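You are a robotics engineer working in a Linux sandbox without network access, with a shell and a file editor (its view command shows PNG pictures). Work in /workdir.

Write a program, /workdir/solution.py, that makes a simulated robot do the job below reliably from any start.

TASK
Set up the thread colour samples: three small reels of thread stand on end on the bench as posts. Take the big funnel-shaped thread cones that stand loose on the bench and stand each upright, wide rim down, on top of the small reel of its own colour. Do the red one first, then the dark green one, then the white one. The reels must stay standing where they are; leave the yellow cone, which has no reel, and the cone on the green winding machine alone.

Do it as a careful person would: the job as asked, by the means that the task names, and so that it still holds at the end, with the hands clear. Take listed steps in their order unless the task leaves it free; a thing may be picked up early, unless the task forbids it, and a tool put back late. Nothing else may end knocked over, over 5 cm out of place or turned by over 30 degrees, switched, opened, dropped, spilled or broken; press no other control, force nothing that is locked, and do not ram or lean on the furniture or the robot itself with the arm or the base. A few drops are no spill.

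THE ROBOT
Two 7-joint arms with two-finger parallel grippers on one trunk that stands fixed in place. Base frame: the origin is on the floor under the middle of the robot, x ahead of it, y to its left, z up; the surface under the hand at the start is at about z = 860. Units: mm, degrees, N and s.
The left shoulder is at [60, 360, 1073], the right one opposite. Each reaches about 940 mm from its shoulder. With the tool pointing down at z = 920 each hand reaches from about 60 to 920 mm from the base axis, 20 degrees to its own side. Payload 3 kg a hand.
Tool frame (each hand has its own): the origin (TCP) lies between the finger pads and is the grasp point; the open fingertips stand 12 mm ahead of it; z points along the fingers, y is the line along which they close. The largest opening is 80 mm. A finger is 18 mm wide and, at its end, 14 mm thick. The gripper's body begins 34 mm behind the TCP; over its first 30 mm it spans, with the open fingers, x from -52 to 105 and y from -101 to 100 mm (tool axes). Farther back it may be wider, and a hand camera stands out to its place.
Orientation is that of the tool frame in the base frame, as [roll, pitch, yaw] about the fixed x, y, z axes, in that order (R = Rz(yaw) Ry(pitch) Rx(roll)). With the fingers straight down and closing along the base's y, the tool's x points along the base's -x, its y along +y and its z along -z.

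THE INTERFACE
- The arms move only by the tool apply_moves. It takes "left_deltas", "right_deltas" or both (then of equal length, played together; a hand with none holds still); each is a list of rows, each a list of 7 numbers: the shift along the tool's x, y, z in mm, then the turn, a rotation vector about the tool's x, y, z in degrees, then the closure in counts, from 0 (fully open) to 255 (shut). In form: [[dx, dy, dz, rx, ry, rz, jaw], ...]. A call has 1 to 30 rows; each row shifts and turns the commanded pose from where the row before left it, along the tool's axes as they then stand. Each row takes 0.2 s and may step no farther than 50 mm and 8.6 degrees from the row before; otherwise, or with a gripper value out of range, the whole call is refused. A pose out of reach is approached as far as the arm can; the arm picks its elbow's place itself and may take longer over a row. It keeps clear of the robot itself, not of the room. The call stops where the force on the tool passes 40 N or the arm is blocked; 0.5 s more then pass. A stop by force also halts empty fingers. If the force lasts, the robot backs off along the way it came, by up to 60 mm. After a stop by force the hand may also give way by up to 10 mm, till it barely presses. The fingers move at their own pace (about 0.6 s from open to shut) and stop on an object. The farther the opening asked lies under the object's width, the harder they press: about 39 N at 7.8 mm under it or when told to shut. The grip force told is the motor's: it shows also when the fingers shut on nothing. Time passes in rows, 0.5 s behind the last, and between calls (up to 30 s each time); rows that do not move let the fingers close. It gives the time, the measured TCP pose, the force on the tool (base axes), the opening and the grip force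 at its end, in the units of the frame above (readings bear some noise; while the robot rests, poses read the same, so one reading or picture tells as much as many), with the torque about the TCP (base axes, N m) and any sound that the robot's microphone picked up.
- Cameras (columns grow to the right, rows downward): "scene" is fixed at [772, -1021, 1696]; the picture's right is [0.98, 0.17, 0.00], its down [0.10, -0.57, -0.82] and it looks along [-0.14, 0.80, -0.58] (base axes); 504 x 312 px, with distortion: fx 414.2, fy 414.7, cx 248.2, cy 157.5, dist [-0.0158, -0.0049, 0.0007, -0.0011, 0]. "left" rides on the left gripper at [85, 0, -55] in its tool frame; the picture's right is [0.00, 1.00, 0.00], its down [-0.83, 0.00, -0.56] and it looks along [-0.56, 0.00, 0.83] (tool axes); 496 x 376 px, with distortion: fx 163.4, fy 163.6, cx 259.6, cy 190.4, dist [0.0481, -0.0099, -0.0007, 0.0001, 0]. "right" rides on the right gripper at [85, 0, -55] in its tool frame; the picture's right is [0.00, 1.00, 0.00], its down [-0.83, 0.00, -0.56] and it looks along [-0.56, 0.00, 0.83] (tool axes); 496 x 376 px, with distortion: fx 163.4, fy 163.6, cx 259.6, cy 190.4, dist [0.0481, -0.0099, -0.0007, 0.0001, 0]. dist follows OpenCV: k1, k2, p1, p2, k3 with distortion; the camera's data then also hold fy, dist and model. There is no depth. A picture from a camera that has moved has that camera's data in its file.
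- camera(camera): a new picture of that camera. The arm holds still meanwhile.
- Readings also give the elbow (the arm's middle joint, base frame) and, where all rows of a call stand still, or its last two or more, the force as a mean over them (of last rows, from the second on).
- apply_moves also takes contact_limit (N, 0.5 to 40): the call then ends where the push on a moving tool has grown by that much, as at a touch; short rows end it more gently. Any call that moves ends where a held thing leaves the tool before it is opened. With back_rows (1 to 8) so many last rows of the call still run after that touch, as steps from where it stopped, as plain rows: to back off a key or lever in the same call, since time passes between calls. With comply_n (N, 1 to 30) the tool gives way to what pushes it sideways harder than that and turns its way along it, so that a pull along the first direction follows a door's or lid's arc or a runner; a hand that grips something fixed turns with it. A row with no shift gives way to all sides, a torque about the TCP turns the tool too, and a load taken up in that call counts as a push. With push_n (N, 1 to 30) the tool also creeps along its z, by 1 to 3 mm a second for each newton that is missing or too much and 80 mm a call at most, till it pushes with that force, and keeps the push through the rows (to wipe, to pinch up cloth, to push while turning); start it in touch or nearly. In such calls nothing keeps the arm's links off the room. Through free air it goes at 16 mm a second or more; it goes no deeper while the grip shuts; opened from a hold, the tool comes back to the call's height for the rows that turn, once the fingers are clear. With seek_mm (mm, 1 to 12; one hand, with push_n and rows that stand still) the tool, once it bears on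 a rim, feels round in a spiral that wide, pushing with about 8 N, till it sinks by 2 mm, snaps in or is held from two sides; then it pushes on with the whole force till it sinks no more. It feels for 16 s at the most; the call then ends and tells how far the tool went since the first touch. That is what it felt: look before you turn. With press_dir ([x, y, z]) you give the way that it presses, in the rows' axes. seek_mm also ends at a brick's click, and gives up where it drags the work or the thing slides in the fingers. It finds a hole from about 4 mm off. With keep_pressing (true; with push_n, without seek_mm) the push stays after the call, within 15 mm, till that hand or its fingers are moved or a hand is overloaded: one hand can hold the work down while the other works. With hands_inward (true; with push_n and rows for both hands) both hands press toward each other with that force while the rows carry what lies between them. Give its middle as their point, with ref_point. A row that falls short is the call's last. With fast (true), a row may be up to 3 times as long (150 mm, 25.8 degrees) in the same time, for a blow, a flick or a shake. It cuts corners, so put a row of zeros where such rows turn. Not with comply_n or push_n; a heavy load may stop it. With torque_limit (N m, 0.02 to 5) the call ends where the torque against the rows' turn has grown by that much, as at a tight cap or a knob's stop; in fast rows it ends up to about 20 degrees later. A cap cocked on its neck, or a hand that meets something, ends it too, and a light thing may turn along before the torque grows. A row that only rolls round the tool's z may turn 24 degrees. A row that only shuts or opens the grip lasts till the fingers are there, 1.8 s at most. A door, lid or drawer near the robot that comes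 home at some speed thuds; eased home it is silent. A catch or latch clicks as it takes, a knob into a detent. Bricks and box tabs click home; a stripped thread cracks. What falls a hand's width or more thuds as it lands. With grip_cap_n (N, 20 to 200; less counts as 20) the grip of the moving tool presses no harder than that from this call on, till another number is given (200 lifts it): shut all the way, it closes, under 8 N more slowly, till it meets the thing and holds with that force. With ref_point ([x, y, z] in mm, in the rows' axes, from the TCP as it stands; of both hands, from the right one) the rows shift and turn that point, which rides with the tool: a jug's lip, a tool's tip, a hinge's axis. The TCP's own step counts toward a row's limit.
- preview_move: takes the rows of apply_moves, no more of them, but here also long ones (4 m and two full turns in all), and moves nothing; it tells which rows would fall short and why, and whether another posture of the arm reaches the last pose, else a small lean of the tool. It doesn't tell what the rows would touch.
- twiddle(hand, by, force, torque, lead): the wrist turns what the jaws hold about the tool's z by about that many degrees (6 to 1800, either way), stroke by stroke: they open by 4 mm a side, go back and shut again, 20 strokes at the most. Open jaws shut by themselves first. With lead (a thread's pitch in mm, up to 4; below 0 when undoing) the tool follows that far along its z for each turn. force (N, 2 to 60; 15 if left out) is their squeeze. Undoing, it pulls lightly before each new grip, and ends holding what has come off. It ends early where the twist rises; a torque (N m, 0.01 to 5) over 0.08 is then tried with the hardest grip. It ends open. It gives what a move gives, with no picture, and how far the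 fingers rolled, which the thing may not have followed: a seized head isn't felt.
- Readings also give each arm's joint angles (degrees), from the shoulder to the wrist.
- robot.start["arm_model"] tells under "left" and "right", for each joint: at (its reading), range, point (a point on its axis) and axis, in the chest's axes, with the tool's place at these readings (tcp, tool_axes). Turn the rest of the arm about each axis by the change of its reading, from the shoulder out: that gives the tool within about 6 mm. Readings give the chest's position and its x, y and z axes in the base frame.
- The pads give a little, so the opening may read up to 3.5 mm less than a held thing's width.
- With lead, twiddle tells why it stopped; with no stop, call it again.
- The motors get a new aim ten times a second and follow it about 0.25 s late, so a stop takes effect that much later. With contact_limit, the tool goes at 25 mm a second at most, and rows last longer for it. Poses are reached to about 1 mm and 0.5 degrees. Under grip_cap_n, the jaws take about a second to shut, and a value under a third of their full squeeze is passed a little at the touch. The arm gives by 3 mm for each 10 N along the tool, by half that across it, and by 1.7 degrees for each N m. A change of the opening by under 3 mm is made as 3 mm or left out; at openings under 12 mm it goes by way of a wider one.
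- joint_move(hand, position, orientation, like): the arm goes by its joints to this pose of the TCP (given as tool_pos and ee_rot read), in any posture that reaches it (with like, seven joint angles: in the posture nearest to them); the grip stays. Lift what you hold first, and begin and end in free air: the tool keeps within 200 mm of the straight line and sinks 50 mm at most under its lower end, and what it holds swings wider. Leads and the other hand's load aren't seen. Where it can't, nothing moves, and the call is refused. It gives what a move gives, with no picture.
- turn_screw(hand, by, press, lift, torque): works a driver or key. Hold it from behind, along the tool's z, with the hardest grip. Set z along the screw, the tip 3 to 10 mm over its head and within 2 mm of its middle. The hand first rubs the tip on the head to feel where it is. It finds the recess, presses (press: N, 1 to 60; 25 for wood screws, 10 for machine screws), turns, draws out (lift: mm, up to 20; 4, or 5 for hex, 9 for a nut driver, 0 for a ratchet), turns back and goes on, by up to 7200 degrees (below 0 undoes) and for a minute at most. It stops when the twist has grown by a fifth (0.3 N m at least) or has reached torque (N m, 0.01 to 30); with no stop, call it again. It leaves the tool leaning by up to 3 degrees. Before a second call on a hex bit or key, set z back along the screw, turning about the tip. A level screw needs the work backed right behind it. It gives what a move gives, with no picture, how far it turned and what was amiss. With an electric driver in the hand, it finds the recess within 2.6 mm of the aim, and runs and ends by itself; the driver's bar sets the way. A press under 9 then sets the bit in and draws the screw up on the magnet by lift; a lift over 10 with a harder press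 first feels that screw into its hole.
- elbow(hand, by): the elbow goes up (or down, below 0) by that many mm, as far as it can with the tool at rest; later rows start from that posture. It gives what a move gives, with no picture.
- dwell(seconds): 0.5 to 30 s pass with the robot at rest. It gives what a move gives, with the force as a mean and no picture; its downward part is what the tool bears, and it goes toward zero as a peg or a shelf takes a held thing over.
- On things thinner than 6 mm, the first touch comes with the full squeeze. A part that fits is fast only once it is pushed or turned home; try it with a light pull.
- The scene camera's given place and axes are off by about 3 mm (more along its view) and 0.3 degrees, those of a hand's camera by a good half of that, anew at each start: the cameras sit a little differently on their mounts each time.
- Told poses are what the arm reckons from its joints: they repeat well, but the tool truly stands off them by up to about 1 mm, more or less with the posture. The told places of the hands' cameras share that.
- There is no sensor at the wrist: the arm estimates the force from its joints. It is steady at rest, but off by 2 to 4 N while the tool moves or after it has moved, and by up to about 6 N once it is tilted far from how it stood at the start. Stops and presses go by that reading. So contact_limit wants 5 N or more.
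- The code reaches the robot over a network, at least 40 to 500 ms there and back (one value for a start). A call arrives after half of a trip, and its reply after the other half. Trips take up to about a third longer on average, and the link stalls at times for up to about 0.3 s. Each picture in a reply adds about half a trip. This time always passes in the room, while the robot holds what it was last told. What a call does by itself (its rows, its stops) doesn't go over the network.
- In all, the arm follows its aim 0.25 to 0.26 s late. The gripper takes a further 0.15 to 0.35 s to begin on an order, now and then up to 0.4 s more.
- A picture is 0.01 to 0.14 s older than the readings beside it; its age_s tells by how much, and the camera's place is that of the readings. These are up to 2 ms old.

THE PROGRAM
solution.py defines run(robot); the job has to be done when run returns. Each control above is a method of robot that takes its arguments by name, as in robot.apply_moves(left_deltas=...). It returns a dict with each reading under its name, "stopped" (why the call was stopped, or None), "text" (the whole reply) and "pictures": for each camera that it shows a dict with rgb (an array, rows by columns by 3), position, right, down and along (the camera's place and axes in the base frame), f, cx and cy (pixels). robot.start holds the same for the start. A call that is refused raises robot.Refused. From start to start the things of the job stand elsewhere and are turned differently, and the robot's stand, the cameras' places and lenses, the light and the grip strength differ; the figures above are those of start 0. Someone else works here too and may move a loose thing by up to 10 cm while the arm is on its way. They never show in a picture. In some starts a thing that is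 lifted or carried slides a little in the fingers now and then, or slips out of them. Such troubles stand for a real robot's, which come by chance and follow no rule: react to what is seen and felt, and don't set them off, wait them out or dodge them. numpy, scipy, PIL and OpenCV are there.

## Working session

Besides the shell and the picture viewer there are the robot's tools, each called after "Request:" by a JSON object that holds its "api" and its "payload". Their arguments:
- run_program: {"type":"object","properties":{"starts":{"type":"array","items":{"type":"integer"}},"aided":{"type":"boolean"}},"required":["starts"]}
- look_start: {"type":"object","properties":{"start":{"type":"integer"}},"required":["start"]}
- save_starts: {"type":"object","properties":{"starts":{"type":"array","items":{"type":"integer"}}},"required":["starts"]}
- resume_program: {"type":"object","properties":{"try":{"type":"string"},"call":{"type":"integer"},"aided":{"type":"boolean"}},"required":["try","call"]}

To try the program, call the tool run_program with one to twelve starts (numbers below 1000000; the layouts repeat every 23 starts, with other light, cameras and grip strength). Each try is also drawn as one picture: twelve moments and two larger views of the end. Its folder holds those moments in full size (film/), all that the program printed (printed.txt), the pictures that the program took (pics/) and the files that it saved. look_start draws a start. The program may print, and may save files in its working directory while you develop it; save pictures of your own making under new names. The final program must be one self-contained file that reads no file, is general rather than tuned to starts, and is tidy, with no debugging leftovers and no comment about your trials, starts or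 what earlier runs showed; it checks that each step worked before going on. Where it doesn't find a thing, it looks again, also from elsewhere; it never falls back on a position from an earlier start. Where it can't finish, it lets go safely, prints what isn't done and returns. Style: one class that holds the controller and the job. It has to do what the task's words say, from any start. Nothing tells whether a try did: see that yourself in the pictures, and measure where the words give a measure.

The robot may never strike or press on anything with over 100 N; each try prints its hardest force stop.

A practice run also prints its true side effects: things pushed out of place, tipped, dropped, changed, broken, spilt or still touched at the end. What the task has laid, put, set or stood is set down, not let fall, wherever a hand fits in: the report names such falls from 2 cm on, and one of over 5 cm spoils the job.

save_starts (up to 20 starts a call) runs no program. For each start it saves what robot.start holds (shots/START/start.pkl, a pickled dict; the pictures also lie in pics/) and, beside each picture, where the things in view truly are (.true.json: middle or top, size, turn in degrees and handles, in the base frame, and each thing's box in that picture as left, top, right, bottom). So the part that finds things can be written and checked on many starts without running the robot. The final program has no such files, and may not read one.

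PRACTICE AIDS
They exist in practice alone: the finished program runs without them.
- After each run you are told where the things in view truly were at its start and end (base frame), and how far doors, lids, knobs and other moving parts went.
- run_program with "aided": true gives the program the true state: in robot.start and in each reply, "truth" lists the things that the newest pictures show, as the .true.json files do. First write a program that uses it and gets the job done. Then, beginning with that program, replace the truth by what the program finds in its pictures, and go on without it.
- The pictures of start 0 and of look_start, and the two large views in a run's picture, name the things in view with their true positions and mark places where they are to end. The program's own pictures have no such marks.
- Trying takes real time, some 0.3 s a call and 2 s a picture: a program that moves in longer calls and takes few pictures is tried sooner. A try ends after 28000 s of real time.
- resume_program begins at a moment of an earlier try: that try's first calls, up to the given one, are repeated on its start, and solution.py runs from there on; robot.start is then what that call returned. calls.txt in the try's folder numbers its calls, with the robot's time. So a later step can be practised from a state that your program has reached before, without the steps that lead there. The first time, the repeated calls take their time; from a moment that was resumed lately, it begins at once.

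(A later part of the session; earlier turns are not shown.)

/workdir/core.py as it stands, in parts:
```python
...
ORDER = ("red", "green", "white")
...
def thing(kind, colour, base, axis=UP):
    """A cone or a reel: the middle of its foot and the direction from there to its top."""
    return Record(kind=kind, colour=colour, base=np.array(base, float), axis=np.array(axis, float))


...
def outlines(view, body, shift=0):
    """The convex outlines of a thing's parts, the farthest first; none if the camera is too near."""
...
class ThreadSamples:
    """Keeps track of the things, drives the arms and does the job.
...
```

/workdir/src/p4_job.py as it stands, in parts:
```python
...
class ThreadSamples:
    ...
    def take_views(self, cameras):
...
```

```bash
cd /workdir && cat src/dev.py; ls runs/004_start0; head -c 14000 runs/004_start0/printed.txt
```

```text
# ---- development harness
import pickle, time, traceback
np.set_printoptions(precision=1, suppress=True, linewidth=220)
class Dev(ThreadSamples):
    def __init__(self, robot):
        super().__init__(robot); self.log=[]; self.truth=None; self.t0=time.process_time()
        cam=robot.camera
        self.pics=[]
        job=self
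        class R:
            Refused=robot.Refused; start=robot.start
            def apply_moves(s,**k): return robot.apply_moves(**k)
            def camera(s,camera):
                r=cam(camera=camera); job.pics.append((camera,r['pictures'][camera])); job.truth=r.get('truth'); return r
        self.robot=R()
    def play(self, hand, rows, **limits):
        try: return super().play(hand, rows, **limits)
        finally:
            r=self.readings
            print(f"  {r['clock']:6.1f} {hand[0]} rows {len(rows):2d} {r[hand+'_tool_pos']} {r[hand+'_ee_rot']} q{np.round(r[hand+'_joint angles']).astype(int).tolist()} w{r[hand+'_gripper_width']} F{r[hand+'_force']} {(r['stopped'] or '')[:110]}")
    def plan(self, colour):
        r=super().plan(colour); print('PLAN',colour,r[0],'tilt',round(np.degrees(np.arccos(-r[1][2,2]))),'via',r[2]); return r
    def look(self,*cameras):
        self.pics=[]
        before=dict(things={k:vars(v).copy() for k,v in self.things.items()},missing=set(self.missing),carrier=self.carrier,load=self.load and vars(self.load).copy(),readings={k:v for k,v in self.readings.items() if k not in('pictures','arm_model')})
        old=dict(self.things)
        ok=super().look(*cameras)
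        self.log.append(dict(before,pics=self.pics,truth=self.truth))
        out=[]
        for k in self.KEYS:
            held=self.carrier and k==('cone',self.load.colour)
            b=self.carried() if held else self.things.get(k)
            if b is None or (not held and b is old.get(k)): continue
            s=f"{k[0][0]}{k[1][0]}"
            if self.truth and k[1] in ORDER:
                t=self.truth[2*ORDER.index(k[1])+(k[0]=='reel')]; e=middle(b)-t['centre']
                s+=f"({e[0]:.0f},{e[1]:.0f},{e[2]:.0f})"
                if held or t['tilt']: s+=f"t{np.degrees(np.arccos(min(1,b.axis[2]))):.0f}/{t['tilt']}"
            else:
                s+=f"[{b.base[0]:.0f},{b.base[1]:.0f},{b.base[2]:.0f}]"
                if held: s+=f"t{np.degrees(np.arccos(min(1,b.axis[2]))):.0f}"
            s+=f" {b.rating:.2f}/{b.support:.1f}" if hasattr(b,'rating') else f" HELD {getattr(self,'lr','')}"
            out.append(s)
        print(f"LOOK{len(self.log)-1} {'/'.join(c[0] for c in cameras)} {'ok' if ok else 'CHANGED'}",' '.join(out),'MISSING '+str(sorted(self.missing)) if self.missing else '')
        self.lr=''
        return ok
    def hold(self,hand,cone):
        super().hold(hand,cone); self.lr=f"{cone.rating:.2f}/{cone.support:.1f}" if hasattr(cone,'rating') else ''
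def run(robot):
    job=Dev(robot)
    try: job.run()
    except Exception: traceback.print_exc(); print(traceback.format_exc())
    print('cpu',round(time.process_time()-job.t0,1))
    pickle.dump(dict(start={k:v for k,v in robot.start.items()},log=job.log),open('log.pkl','wb'))
calls.txt
film
film.png
log.pkl
pics
printed.txt
solution.py
     1.9 l rows  4 [599.8, 164.7, 1169.8] [-180.0, 10.3, 165.1] q[12, -4, 8, 112, 0, 62, 5] w80.2 F[-0.9, -0.3, -0.2] 
     3.9 r rows  6 [600.2, -164.9, 1170.8] [-180.0, 9.9, -165.0] q[9, -4, 11, 111, 0, 63, 5] w80.2 F[-0.2, -0.4, 0.9] 
LOOK0 l/r/s CHANGED cr(1,0,0) 1.00/3.0 cg(0,1,0) 0.99/3.0 cy[1092,1,860] 0.95/3.0 cw(0,-1,0) 0.94/3.0 rr(2,1,0) 0.93/2.7 rg(2,1,0) 0.89/2.9 rw(0,-0,0) 0.99/3.0 
PLAN red right tilt 33 via None
     8.2 l rows  7 [560.9, 400.2, 1201.5] [-179.8, 15.0, 134.9] q[6, -17, -13, 120, 9, 67, -55] w80.2 F[0.5, 0.2, -0.7] 
    11.4 r rows 11 [674.7, 51.5, 1005.2] [-179.9, 32.9, -158.1] q[25, 26, 9, 104, -28, 20, 34] w80.2 F[-1.1, 0.1, 0.4] 
LOOK1 r ok cr(-2,-0,0) 0.99/1.0 cy[1088,-0,860] 0.94/1.0 rr(4,0,0) 0.97/1.0 rg(5,-1,0) 0.93/1.0 
    12.6 r rows  1 [672.2, 50.1, 993.5] [-179.9, 32.9, -158.0] q[26, 27, 8, 105, -29, 18, 35] w80.2 F[-0.6, 0.0, -0.6] 
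    15.2 r rows 10 [671.8, 51.5, 947.3] [-179.8, 33.3, -158.5] q[29, 31, 3, 105, -33, 13, 41] w80.2 F[0.4, 0.5, 0.8] 
LOOK2 r ok cr(-3,-1,0) 0.91/1.0 rr(7,-0,0) 0.97/1.0 rg(11,-4,0) 0.94/1.0 
    17.5 r rows  1 [672.2, 51.2, 947.6] [-179.9, 33.3, -158.5] q[29, 31, 3, 105, -33, 13, 40] w43.7 F[0.0, 0.2, 1.0] 
    18.8 r rows  3 [672.0, 50.6, 982.3] [-179.8, 33.3, -158.5] q[27, 28, 6, 105, -31, 17, 37] w43.7 F[-0.6, -1.4, -2.3] 
LOOK3 r ok cr(-2,-0,1)t2/0 HELD 0.91/1.0 cy[1085,-1,860] 0.94/1.0 rr(6,0,0) 0.98/1.0 rg(7,-2,0) 0.93/1.0 
    23.2 r rows 16 [859.9, -6.4, 1044.4] [179.3, 35.3, -158.6] q[15, 51, 14, 60, -17, 36, 10] w43.7 F[-1.9, -0.3, -0.1] 
LOOK4 r ok cr(-2,-0,1)t2/2 HELD 0.93/1.0 cy[1090,-1,860] 0.93/0.6 rr(1,1,0) 0.94/0.8 
    25.2 r rows  5 [855.0, -8.2, 1021.4] [179.9, 37.2, -158.3] q[15, 49, 13, 66, -19, 29, 12] w43.7 F[-0.1, 0.1, 0.9] 
LOOK5 r ok cr(-2,0,0)t1/4 HELD 0.94/1.0 cy[1089,-1,860] 0.88/0.7 rr(2,1,0) 0.85/0.9 
    26.3 r rows  1 [856.5, -6.4, 1016.0] [-179.7, 36.6, -158.1] q[16, 50, 13, 65, -19, 30, 12] w43.7 F[-0.6, 0.2, -0.5] 
    28.9 r rows 14 [855.9, -6.6, 1008.8] [-179.7, 36.5, -158.1] q[16, 51, 12, 65, -19, 29, 12] w43.7 F[-0.8, -0.2, 0.6] stopped in row 9 (right hand): the force on the tool changed by as much as was asked; the commanded pose now l
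    30.5 r rows  9 [855.5, -6.7, 1008.6] [-179.7, 36.5, -158.1] q[16, 51, 12, 65, -19, 29, 12] w43.7 F[-0.9, -0.2, 0.6] stopped in row 5 (right hand): the force on the tool changed by as much as was asked; the commanded pose now l
LOOK6 r ok cr(-4,-1,-3)t4/3 HELD 0.95/1.0 cy[1090,-1,860] 0.88/0.7 rr(3,1,0)t0/1 0.94/0.6 
    32.2 r rows  1 [855.5, -6.7, 1008.6] [-179.7, 36.5, -158.1] q[16, 51, 12, 65, -19, 29, 12] w79.8 F[-0.9, -0.2, 0.0] 
    33.8 r rows  5 [855.8, -5.9, 1067.1] [-179.7, 36.5, -158.1] q[16, 48, 13, 62, -17, 36, 11] w79.8 F[-0.5, -1.9, 0.5] 
LOOK7 r ok cr(-2,-1,0) 0.99/1.0 cy[1089,-1,860] 0.97/1.0 
PLAN green right tilt 20 via None
    37.5 r rows 12 [561.9, -147.7, 1006.3] [180.0, 19.9, -156.9] q[3, -3, 20, 139, 2, 24, -2] w79.8 F[0.0, -1.4, 1.1] 
LOOK8 r CHANGED cr(-14,-7,0) 0.98/1.0 cg(-2,-1,0) 1.00/1.0 cy[1092,-0,860] 0.96/1.0 cw(-2,-5,0) 0.93/1.0 rr(4,1,0) 0.99/1.0 rg(6,1,0) 0.93/1.0 rw(5,-0,0) 0.76/1.0 
PLAN green right tilt 20 via None
    40.3 r rows  7 [560.2, -148.8, 1006.5] [180.0, 19.9, -157.4] q[3, -3, 20, 140, 2, 24, -1] w79.8 F[0.2, 1.7, 1.1] 
LOOK9 r ok cr(-19,-10,0) 0.97/1.0 cg(-2,-1,0) 1.00/1.0 cy[1092,0,860] 0.94/1.0 cw(-2,-5,0) 0.93/1.0 rr(6,2,0) 0.99/1.0 rg(6,1,0) 0.90/1.0 rw(7,-0,0) 0.90/1.0 
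    41.4 r rows  1 [560.1, -148.1, 992.8] [-180.0, 20.0, -156.8] q[3, -2, 20, 140, 1, 21, -1] w79.8 F[-1.4, -0.2, 2.0] 
    43.9 r rows  9 [558.8, -148.0, 947.7] [-179.9, 19.9, -157.3] q[3, 4, 19, 142, -5, 14, 4] w79.8 F[-1.2, 0.5, 0.1] 
LOOK10 r ok cg(-2,-0,0) 0.85/1.0 cw(-1,-5,0) 0.88/0.9 
    46.2 r rows  1 [558.9, -148.3, 947.7] [179.9, 20.0, -157.4] q[3, 4, 19, 142, -5, 14, 4] w44.8 F[-0.6, -0.3, 2.5] 
    47.4 r rows  3 [558.7, -148.8, 982.3] [-180.0, 20.0, -157.4] q[3, -1, 20, 141, 0, 20, 0] w44.8 F[0.4, 0.2, -2.9] 
LOOK11 r ok cg(-5,-3,-1)t5/0 HELD 0.88/1.0 cw(-2,-5,0) 0.92/1.0 rw(8,-0,0) 0.96/1.0 
    53.2 r rows 19 [854.5, -102.4, 1047.5] [-179.9, 14.5, -156.1] q[12, 57, 13, 39, -10, 70, -3] w44.8 F[0.2, 0.4, -2.3] 
LOOK12 r CHANGED cr(-3,-4,0) 1.00/1.0 cg(-7,-3,-1)t0/5 HELD 0.88/1.0 rw(1,1,0) 0.97/0.7 
The green cone: the cone cannot be set down there with this grasp.
    57.7 r rows 12 [716.5, -137.3, 986.2] [-179.9, 14.5, -156.1] q[3, 24, 18, 104, -9, 39, 0] w44.8 F[-0.7, -0.4, -1.6] 
LOOK13 r ok cg(-8,-3,-1)t4/5 HELD 0.91/1.0 rw(2,0,0) 0.96/1.0 
    59.5 r rows  4 [719.5, -136.5, 963.1] [-179.6, 10.8, -155.7] q[4, 28, 17, 100, -10, 42, 1] w44.8 F[-0.9, 0.4, -1.0] 
LOOK14 r ok cg(-7,-3,-1)t1/9 HELD 0.90/1.0 rw(2,1,0) 0.93/1.0 
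    60.6 r rows  1 [718.6, -136.4, 957.4] [-179.4, 11.4, -155.6] q[4, 28, 16, 102, -11, 41, 1] w44.8 F[-0.9, 0.1, -1.5] 
    62.8 r rows 14 [718.7, -136.8, 952.1] [-179.4, 11.4, -155.7] q[4, 28, 16, 102, -11, 40, 1] w44.8 F[0.9, 0.9, -0.6] stopped in row 7 (right hand): the force on the tool changed by as much as was asked; the commanded pose now l
    64.2 r rows 10 [718.6, -136.8, 952.1] [-179.5, 11.4, -155.7] q[4, 28, 16, 102, -11, 40, 1] w44.8 F[0.9, 0.8, -0.4] stopped in row 4 (right hand): the force on the tool changed by as much as was asked; the commanded pose now l
LOOK15 r ok cg(-7,-3,-1)t1/8 HELD 0.91/1.0 rw(2,0,0) 0.92/1.0 
    65.8 r rows  1 [718.6, -136.8, 952.0] [-179.5, 11.4, -155.7] q[4, 28, 16, 102, -11, 40, 1] w79.8 F[0.9, 0.9, -0.7] 
    67.4 r rows  5 [718.6, -136.9, 1010.7] [-179.5, 11.4, -155.7] q[3, 24, 17, 99, -9, 47, 0] w79.8 F[-1.3, -1.9, -0.5] 
LOOK16 r CHANGED cr(-14,-11,0) 0.92/1.0 cg(-3,-1,0) 1.00/1.0 cy[1088,-1,860] 0.98/1.0 rr(3,1,0) 1.00/0.8 rg(-1,-0,0) 0.83/0.6 rw(1,0,0) 0.99/1.0 
    69.8 r rows  7 [717.8, -137.0, 1089.0] [-179.5, 11.4, -155.7] q[3, 20, 18, 93, -7, 56, -2] w79.8 F[-0.2, 1.0, -0.5] 
LOOK17 l/r/s CHANGED cr(-1,-0,0) 0.99/3.0 cg(-1,-0,0) 0.98/3.0 cy[1089,0,860] 0.92/3.0 cw(2,-2,0) 0.91/2.2 rr(2,-0,0) 0.92/1.7 rg(1,0,0) 0.88/2.4 rw(0,-0,0) 0.97/2.3 
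PLAN green right tilt 20 via None
    72.7 r rows  4 [711.6, -143.3, 1006.0] [-179.8, 19.9, -161.5] q[4, 20, 16, 109, -10, 32, 6] w79.8 F[0.0, 0.6, -0.9] 
LOOK18 r ok cr(-2,-2,0) 0.99/1.0 cg(-2,-0,0) 1.00/1.0 cy[1089,-0,860] 0.97/1.0 rr(5,3,0) 1.00/1.0 rw(2,0,0) 0.98/1.0 
    73.8 r rows  1 [709.8, -142.3, 993.0] [179.7, 20.0, -161.6] q[4, 21, 16, 110, -9, 30, 6] w79.8 F[-1.2, -0.2, 0.1] 
    76.5 r rows 10 [709.4, -144.2, 947.5] [-179.8, 19.8, -161.4] q[5, 25, 14, 111, -12, 25, 8] w79.8 F[-0.6, -0.7, -0.1] 
LOOK19 r ok cr(-9,-7,0) 0.87/0.8 cg(-2,-0,0) 0.83/1.0 rr(5,3,0) 0.99/1.0 rw(1,0,0) 0.94/1.0 
    78.7 r rows  1 [709.5, -144.0, 948.4] [-179.8, 19.9, -161.5] q[5, 24, 14, 111, -12, 25, 8] w44.5 F[-0.7, -0.7, 0.7] 
    79.9 r rows  3 [709.1, -144.5, 983.4] [-179.8, 19.8, -161.5] q[4, 21, 15, 111, -10, 29, 7] w44.5 F[0.8, -0.4, -2.0] 
LOOK20 r ok cg(-6,-2,-2)t5/0 HELD 0.87/1.0 rr(5,2,0) 0.91/0.9 rw(3,0,0) 0.93/1.0 
    84.0 r rows 14 [847.7, -101.6, 1048.3] [-179.9, 14.7, -142.4] q[9, 54, 18, 44, -10, 69, -17] w44.5 F[-0.3, 0.0, -2.0] 
LOOK21 r CHANGED cr(-0,-0,0) 0.96/1.0 cg(-6,-4,-1)t1/5 HELD 0.88/1.0 rr(2,2,0) 0.97/0.5 rg(-0,0,0) 0.91/0.5 rw(0,2,0) 0.97/0.6 
    85.9 r rows  3 [848.4, -103.4, 1048.6] [-179.3, 14.0, -149.3] q[11, 54, 15, 44, -11, 69, -10] w44.5 F[0.5, -0.2, -1.3] 
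LOOK22 r ok cr(-3,-3,0) 0.98/1.0 cg(-6,-4,-1)t0/6 HELD 0.88/1.0 rr(1,1,0) 0.98/0.6 rg(-0,-0,0) 0.92/0.5 rw(0,1,0) 0.98/0.7 
    87.9 r rows  5 [847.7, -102.8, 1024.3] [-179.8, 14.1, -149.5] q[10, 53, 16, 49, -10, 65, -10] w44.5 F[-0.8, -1.5, -2.1] 
LOOK23 r ok cr(-2,-3,0) 0.93/1.0 cg(-6,-3,-2)t0/6 HELD 0.89/1.0 rr(1,0,0) 0.99/0.7 rw(0,1,0) 0.98/0.7 
    89.2 r rows  2 [847.8, -102.5, 1016.9] [-179.8, 14.1, -149.5] q[10, 54, 15, 50, -10, 64, -9] w44.5 F[0.3, -1.5, -1.2] 
    91.7 r rows 14 [848.5, -102.0, 1010.0] [-179.8, 14.2, -149.5] q[10, 54, 15, 50, -10, 63, -9] w44.5 F[0.3, -1.0, 1.1] stopped in row 9 (right hand): the force on the tool changed by as much as was asked; the commanded pose now l
    93.3 r rows  9 [848.2, -102.0, 1009.9] [-179.8, 14.2, -149.5] q[10, 54, 15, 50, -10, 63, -9] w44.5 F[-0.3, -1.3, 0.0] stopped in row 5 (right hand): the force on the tool changed by as much as was asked; the commanded pose now l
LOOK24 r ok cr(-1,-1,0) 0.88/0.9 cg(-7,-4,-1)t2/5 HELD 0.88/1.0 rr(2,0,0) 0.99/0.8 rw(1,1,0) 0.97/0.8 
    95.1 r rows  1 [848.0, -102.2, 1010.0] [-179.8, 14.1, -149.4] q[10, 54, 15, 51, -10, 63, -9] w80.2 F[-0.5, -1.3, -1.2] 
    96.7 r rows  5 [847.5, -102.3, 1067.0] [-179.8, 14.1, -149.5] q[12, 55, 15, 39, -10, 73, -10] w80.2 F[-0.7, -0.2, 1.0] 
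LOOK25 r ok cr(-4,-4,0) 0.99/1.0 cg(-3,-1,0) 1.00/1.0 cy[1089,-0,860] 0.95/1.0 rw(1,1,0) 0.99/0.6 
PLAN white right tilt 20 via None
   101.2 r rows 15 [543.6, 90.0, 1006.4] [-179.8, 19.7, -137.1] q[19, 16, 25, 115, -13, 31, 9] w80.2 F[-0.5, 0.6, 0.3] 
LOOK26 r CHANGED cr(-20,0,0) 0.98/1.0 cw(-1,-2,0) 0.88/1.0 rr(4,-1,0) 1.00/1.0 rg(1,-1,0) 0.97/0.7 
PLAN white right tilt 20 via None
   103.6 r rows  5 [540.0, 89.4, 1006.5] [179.8, 20.0, -137.2] q[19, 16, 25, 116, -12, 30, 9] w80.2 F[0.7, -0.8, 0.9] 
LOOK27 r ok cr(-25,1,0) 0.97/1.0 cw(-1,-2,0) 0.89/1.0 rr(5,-1,0) 1.00/1.0 rg(2,-1,0) 0.98/0.7 
   104.7 r rows  1 [540.2, 89.4, 993.1] [179.8, 20.0, -136.7] q[19, 17, 25, 116, -13, 28, 9] w80.2 F[0.5, 0.5, 0.5] 
   107.4 r rows 10 [540.2, 89.7, 947.7] [-179.5, 20.1, -136.5] q[22, 22, 21, 117, -18, 23, 13] w80.2 F[0.1, -0.9, -0.1] 
LOOK28 r CHANGED cr(-13,-1,0) 0.90/0.9 cw(-3,-3,0) 0.86/1.0 rr(7,-1,0) 0.98/1.0 
   109.3 r rows  5 [540.7, 89.6, 1006.4] [-179.5, 20.1, -136.6] q[19, 16, 24, 116, -13, 30, 9] w80.2 F[0.2, -0.6, 1.2] 
LOOK29 l/r/s CHANGED cr(-2,-2,0) 0.97/2.7 cg(0,0,0) 0.93/2.0 cy[1088,1,860] 0.91/2.0 cw(-1,-2,0) 0.87/3.0 rr(5,-1,0) 0.94/1.4 rg(1,-1,0) 0.84/1.7 rw(-3,-1,0) 0.97/1.2 
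PLAN white right tilt 20 via None
   112.6 r rows  7 [540.4, 89.8, 1006.1] [-179.9, 20.0, -137.0] q[19, 16, 25, 116, -13, 30, 9] w80.2 F[-0.5, -0.7, 1.3] 
LOOK30 r CHANGED cr(-21,0,0) 0.98/1.0 cw(-1,-1,0) 0.89/1.0 rr(4,-1,0) 1.00/1.0 rg(1,-1,0) 0.98/0.7 
PLAN white right tilt 20 via None
   115.3 r rows  7 [540.4, 89.7, 1005.9] [-179.9, 20.0, -137.0] q[19, 16, 25, 116, -13, 30, 9] w80.2 F[0.3, 1.0, 1.1] 
LOOK31 r ok cr(-26,1,0) 0.97/1.0 cw(-1,-1,0) 0.89/1.0 rr(4,-1,0) 1.00/1.0 rg(1,-1,0) 0.96/0.7 
   116.5 r rows  1 [539.8, 89.4, 992.5] [179.7, 20.2, -136.8] q[19, 17, 24, 117, -13, 28, 8] w80.2 F[0.6, -1.3, -0.8] 
   119.1 r rows  9 [539.5, 89.2, 947.7] [-179.8, 19.8, -136.7] q[22, 22, 21, 117, -18, 24, 12] w80.2 F[0.1, -0.8, -0.5] 
LOOK32 r CHANGED cr(-13,-0,0) 0.88/0.9 cw(-3,-2,0) 0.85/1.0 rr(7,-0,0) 0.96/1.0 
   121.0 r rows  5 [539.5, 89.1, 1006.2] [-179.8, 19.8, -136.7] q[19, 16, 24, 116, -12, 30, 8] w80.2 F[-0.4, 0.1, 0.4] 
LOOK33 l/r/s CHANGED cr(-2,-1,0) 0.97/2.7 cg(0,1,0) 0.93/2.0 cy[1088,1,860] 0.90/2.0 cw(-1,-1,0) 0.88/3.0 rr(4,-1,0) 0.94/1.4 rg(1,-1,0) 0.83/1.7 rw(-3,-1,0) 0.97/1.2 
PLAN white right tilt 20 via None
   123.9 r rows  5 [540.3, 90.2, 1005.5] [179.9, 20.0, -137.2] q[20, 16, 24, 116, -12, 30, 9] w80.2 F[0.7, -0.7, 0.7] 
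LOOK34 r CHANGED cr(-20,1,0) 0.98/1.0 cw(-1,-1,0) 0.88/1.0 rr(4,-0,0) 1.00/1.0 rg(1,-1,0) 0.97/0.6 
PLAN white right tilt 20 via None
   126.7 r rows  7 [540.1, 89.7, 1006.3] [179.8, 20.0, -136.7] q[19, 16, 25, 116, -12, 30, 8] w80.2 F[-1.1, -0.1, 0.3] 
LOOK35 r ok cr(-25,1,0) 0.97/1.0 cw(-1,-2,0) 0.88/1.0 rr(4,-0,0) 1.00/1.0 rg(1,-1,0) 0.98/0.6 
   127.9 r rows  1 [539.7, 89.8, 992.8] [179.9, 20.1, -137.2] q[20, 17, 24, 116, -13, 28, 9] w80.2 F[-1.1, -0.4, 1.9] 
   130.3 r rows  9 [540.1, 89.0, 947.4] [179.9, 20.0, -136.7] q[22, 22, 22, 118, -17, 23, 11] w80.2 F[-0.3, -1.0, 0.3] 
LOOK36 r CHANGED cr(-13,-1,0) 0.86/0.9 cw(-3,-3,0) 0.87/1.0 rr(6,-1,0) 0.97/1.0 
   132.3 r rows  5 [540.1, 88.2, 1005.9] [-179.7, 19.8, -136.5] q[20, 16, 24, 116, -12, 30, 8] w80.2 F[0.3, -0.1, 0.2] 
LOOK37 l/r/s CHANGED cr(-2,-1,0) 0.97/2.7 cg(-0,1,0) 0.93/2.0 cy[1088,1,860] 0.90/2.0 cw(-1,-2,0) 0.88/3.0 rr(5,-1,0) 0.93/1.4 rg(1,-1,0) 0.83/1.7 rw(-3,-1,0) 0.96/1.2 
The white cone: the white cone was not where the hand came for it.
   135.4 r rows  8 [540.6, 88.4, 1089.9] [-179.7, 19.8, -136.5] q[18, 10, 26, 111, -7, 41, 4] w80.2 F[0.7, -1.0, -1.6] 
LOOK38 l/r/s ok cr(-1,-1,0) 0.98/2.7 cg(-1,1,0) 0.95/2.6 cy[1087,2,860] 0.84/2.2 cw(-1,-0,0) 0.92/3.0 rr(3,-0,0) 0.95/1.4 rg(2,-0,0) 0.85/1.9 rw(-2,-3,0) 0.96/1.2 
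PLAN white right tilt 20 via None
   138.1 r rows  4 [539.9, 90.8, 1005.8] [179.9, 20.1, -136.6] q[20, 16, 24, 116, -12, 30, 8] w80.2 F[-0.2, 0.1, -0.2] 
LOOK39 r CHANGED cr(-19,1,0) 0.98/1.0 cw(-1,-1,0) 0.88/1.0 rr(5,-0,0) 1.00/1.0 rg(1,-1,0) 0.98/0.5 
PLAN white right tilt 20 via None
   140.9 r rows  7 [541.0, 90.1, 1006.6] [179.9, 20.1, -137.1] q[20, 16, 24, 116, -12, 30, 8] w80.2 F[-0.7, -0.5, 0.4] 
LOOK40 r ok cr(-26,1,0) 0.97/1.0 cw(-1,-1,0) 0.89/1.0 rr(3,-1,0) 1.00/1.0 rg(1,-1,0) 0.96/0.7 
   142.0 r rows  1 [539.6, 89.0, 992.5] [179.9, 20.2, -137.1] q[20, 17, 23, 117, -13, 28, 9] w80.2 F[0.6, -0.6, 1.0] 
   144.5 r rows  9 [539.9, 90.0, 948.3] [-179.6, 19.8, -137.0] q[20, 22, 23, 117, -19, 24, 14] w80.2 F[-2.8, -0.2, 1.0] 
LOOK41 r CHANGED cr(-13,-1,0) 0.88/0.9 cw(-3,-3,0) 0.85/1.0 rr(6,-1,0) 0.97/1.0 
   146.4 r rows  5 [540.1, 89.4, 1005.9] [-179.7, 19.8, -137.0] q[18, 16, 26, 116, -14, 30, 10] w80.2 F[0.7, 0.2, -0.9] 
LOOK42 l/r/s CHANGED cr(-2,-1,0) 0.97/2.7 cg(0,1,0) 0.93/2.0 cy[1088,1,860] 0.89/2.0 cw(-1,-2,0) 0.88/3.0 rr(4,-1,0) 0.94/1.4 rg(1,-1,0) 0.83/1.8 rw(-3,-2,0) 0.96/1.2 
PLAN white right tilt 20 via None
   149.0 r rows  3 [540.1, 89.2, 1005.9] [179.9, 20.1, -136.6] q[18, 16, 26, 116, -13, 30, 8] w80.2 F[0.4, 0.5, -0.4] 
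LOOK43 r CHANGED cr(-21,1,0) 0.98/1.0 cw(-1,-2,0) 0.89/1.0 rr(4,-1,0) 1.00/1.0 rg(1,-1,0) 0.97/0.6 
PLAN white right tilt 20 via None
   152.1 r rows  9 [540.3, 89.2, 1005.7] [179.9, 20.0, -137.2] q[18, 16, 26, 116, -13, 30, 9] w80.2 F[-2.0, 0.1, -0.6] 
LOOK44 r ok cr(-25,1,0) 0.97/1.0 cw(-1,-1,0) 0.89/1.0 rr(5,-0,0) 1.00/1.0 rg(1,-1,0)
```

```bash
cd /workdir && cat > rp.py <<'EOF'
import pickle, sys, importlib, numpy as np, cv2
from core import *
import core
class Fake:
    class Refused(Exception): pass
    def __init__(s,start): s.start=start; s.pics={}
    def camera(s,camera): return {'pictures':{camera:s.pics[camera]}}
def load(run):
    d=pickle.load(open(f'runs/{run}/log.pkl','rb')); return d
def job_at(d,i,job=None):
    e=d['log'][i]
    if job is None: job=ThreadSamples(Fake(d['start']))
    job.robot.pics=dict(e['pics']); job.readings=e['readings']
    job.things={k:Record(**v) for k,v in e['things'].items()}; job.missing=set(e['missing']); job.carrier=e['carrier']; job.load=e['load'] and Record(**e['load'])
    return job,e
def true_things(e):
    out={}
    for i,c in enumerate(ORDER):
        for j,k in enumerate(('cone','reel')):
            t=e['truth'][2*i+j]
            out[k,c]=t
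    return out
def draw(view,bodies,scale=3,cols=None):
    img=cv2.resize(view.rgb.astype(np.uint8),None,fx=scale,fy=scale,interpolation=cv2.INTER_CUBIC)
    for n,b in enumerate(bodies):
        for p in outlines(view,b):
            cv2.polylines(img,[np.round(((p.pixels+0.5)*scale-0.5)*16).astype(np.int32)],True,(cols[n] if cols else (0,255,255)),1,cv2.LINE_AA,4)
    return img
def save(img,name): cv2.imwrite(name,img[...,::-1])
EOF
python3 - <<'EOF'
from rp import *
d=load('004_start0')
e=d['log'][11]
for t in e['truth']: print(t)
EOF
```

```text
{'name': 'thread cone', 'centre': [860.0, -5.0, 977.0], 'size': [66.0, 63.0, 114.0], 'yaw': -127.0, 'tilt': 0, 'foot_top_z': [920.0, 1034.0]}
{'name': 'reel of thread', 'centre': [854.0, -7.0, 890.0], 'size': [40.0, 40.0, 60.0], 'yaw': 132.0, 'tilt': 0, 'foot_top_z': [860.0, 920.0]}
{'name': 'thread cone', 'centre': [561.0, -147.0, 951.0], 'size': [66.0, 63.0, 114.0], 'yaw': 1.0, 'tilt': 0, 'foot_top_z': [894.0, 1008.0]}
{'name': 'reel of thread', 'centre': [842.0, -106.0, 890.0], 'size': [40.0, 40.0, 60.0], 'yaw': 20.0, 'tilt': 0, 'foot_top_z': [860.0, 920.0]}
{'name': 'thread cone', 'centre': [541.0, 91.0, 917.0], 'size': [66.0, 63.0, 114.0], 'yaw': 81.0, 'tilt': 0, 'foot_top_z': [860.0, 974.0]}
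{'name': 'reel of thread', 'centre': [872.0, -235.0, 890.0], 'size': [40.0, 40.0, 60.0], 'yaw': -166.0, 'tilt': 0, 'foot_top_z': [860.0, 920.0]}
{'name': 'bare screen', 'centre': [750.0, -450.0, 871.0], 'size': [250.0, 320.0, 22.0], 'yaw': -90.0, 'tilt': 0, 'foot_top_z': [860.0, 882.0]}
{'name': 'coated screen', 'centre': [750.0, 320.0, 871.0], 'size': [250.0, 320.0, 22.0], 'yaw': -90.0, 'tilt': 0, 'foot_top_z': [860.0, 882.0]}
```

```bash
cd /workdir && python3 - <<'EOF'
from rp import *
d=load('004_start0')
job=None
ims=[]
for i in (11,26,5,23):
    job,e=job_at(d,i,job)
    v=job.take_views([e['pics'][0][0]])[0]
    T=true_things(e)
    bodies=[thing(k[0],k[1],np.array(t['centre'])-[0,0,57 if k[0]=='cone' else 30]) for k,t in T.items()]
    ims.append(draw(v,bodies,2))
save(np.vstack([np.hstack(ims[:2]),np.hstack(ims[2:])]),'v/a.png')
EOF
```

```text
(no output)
```

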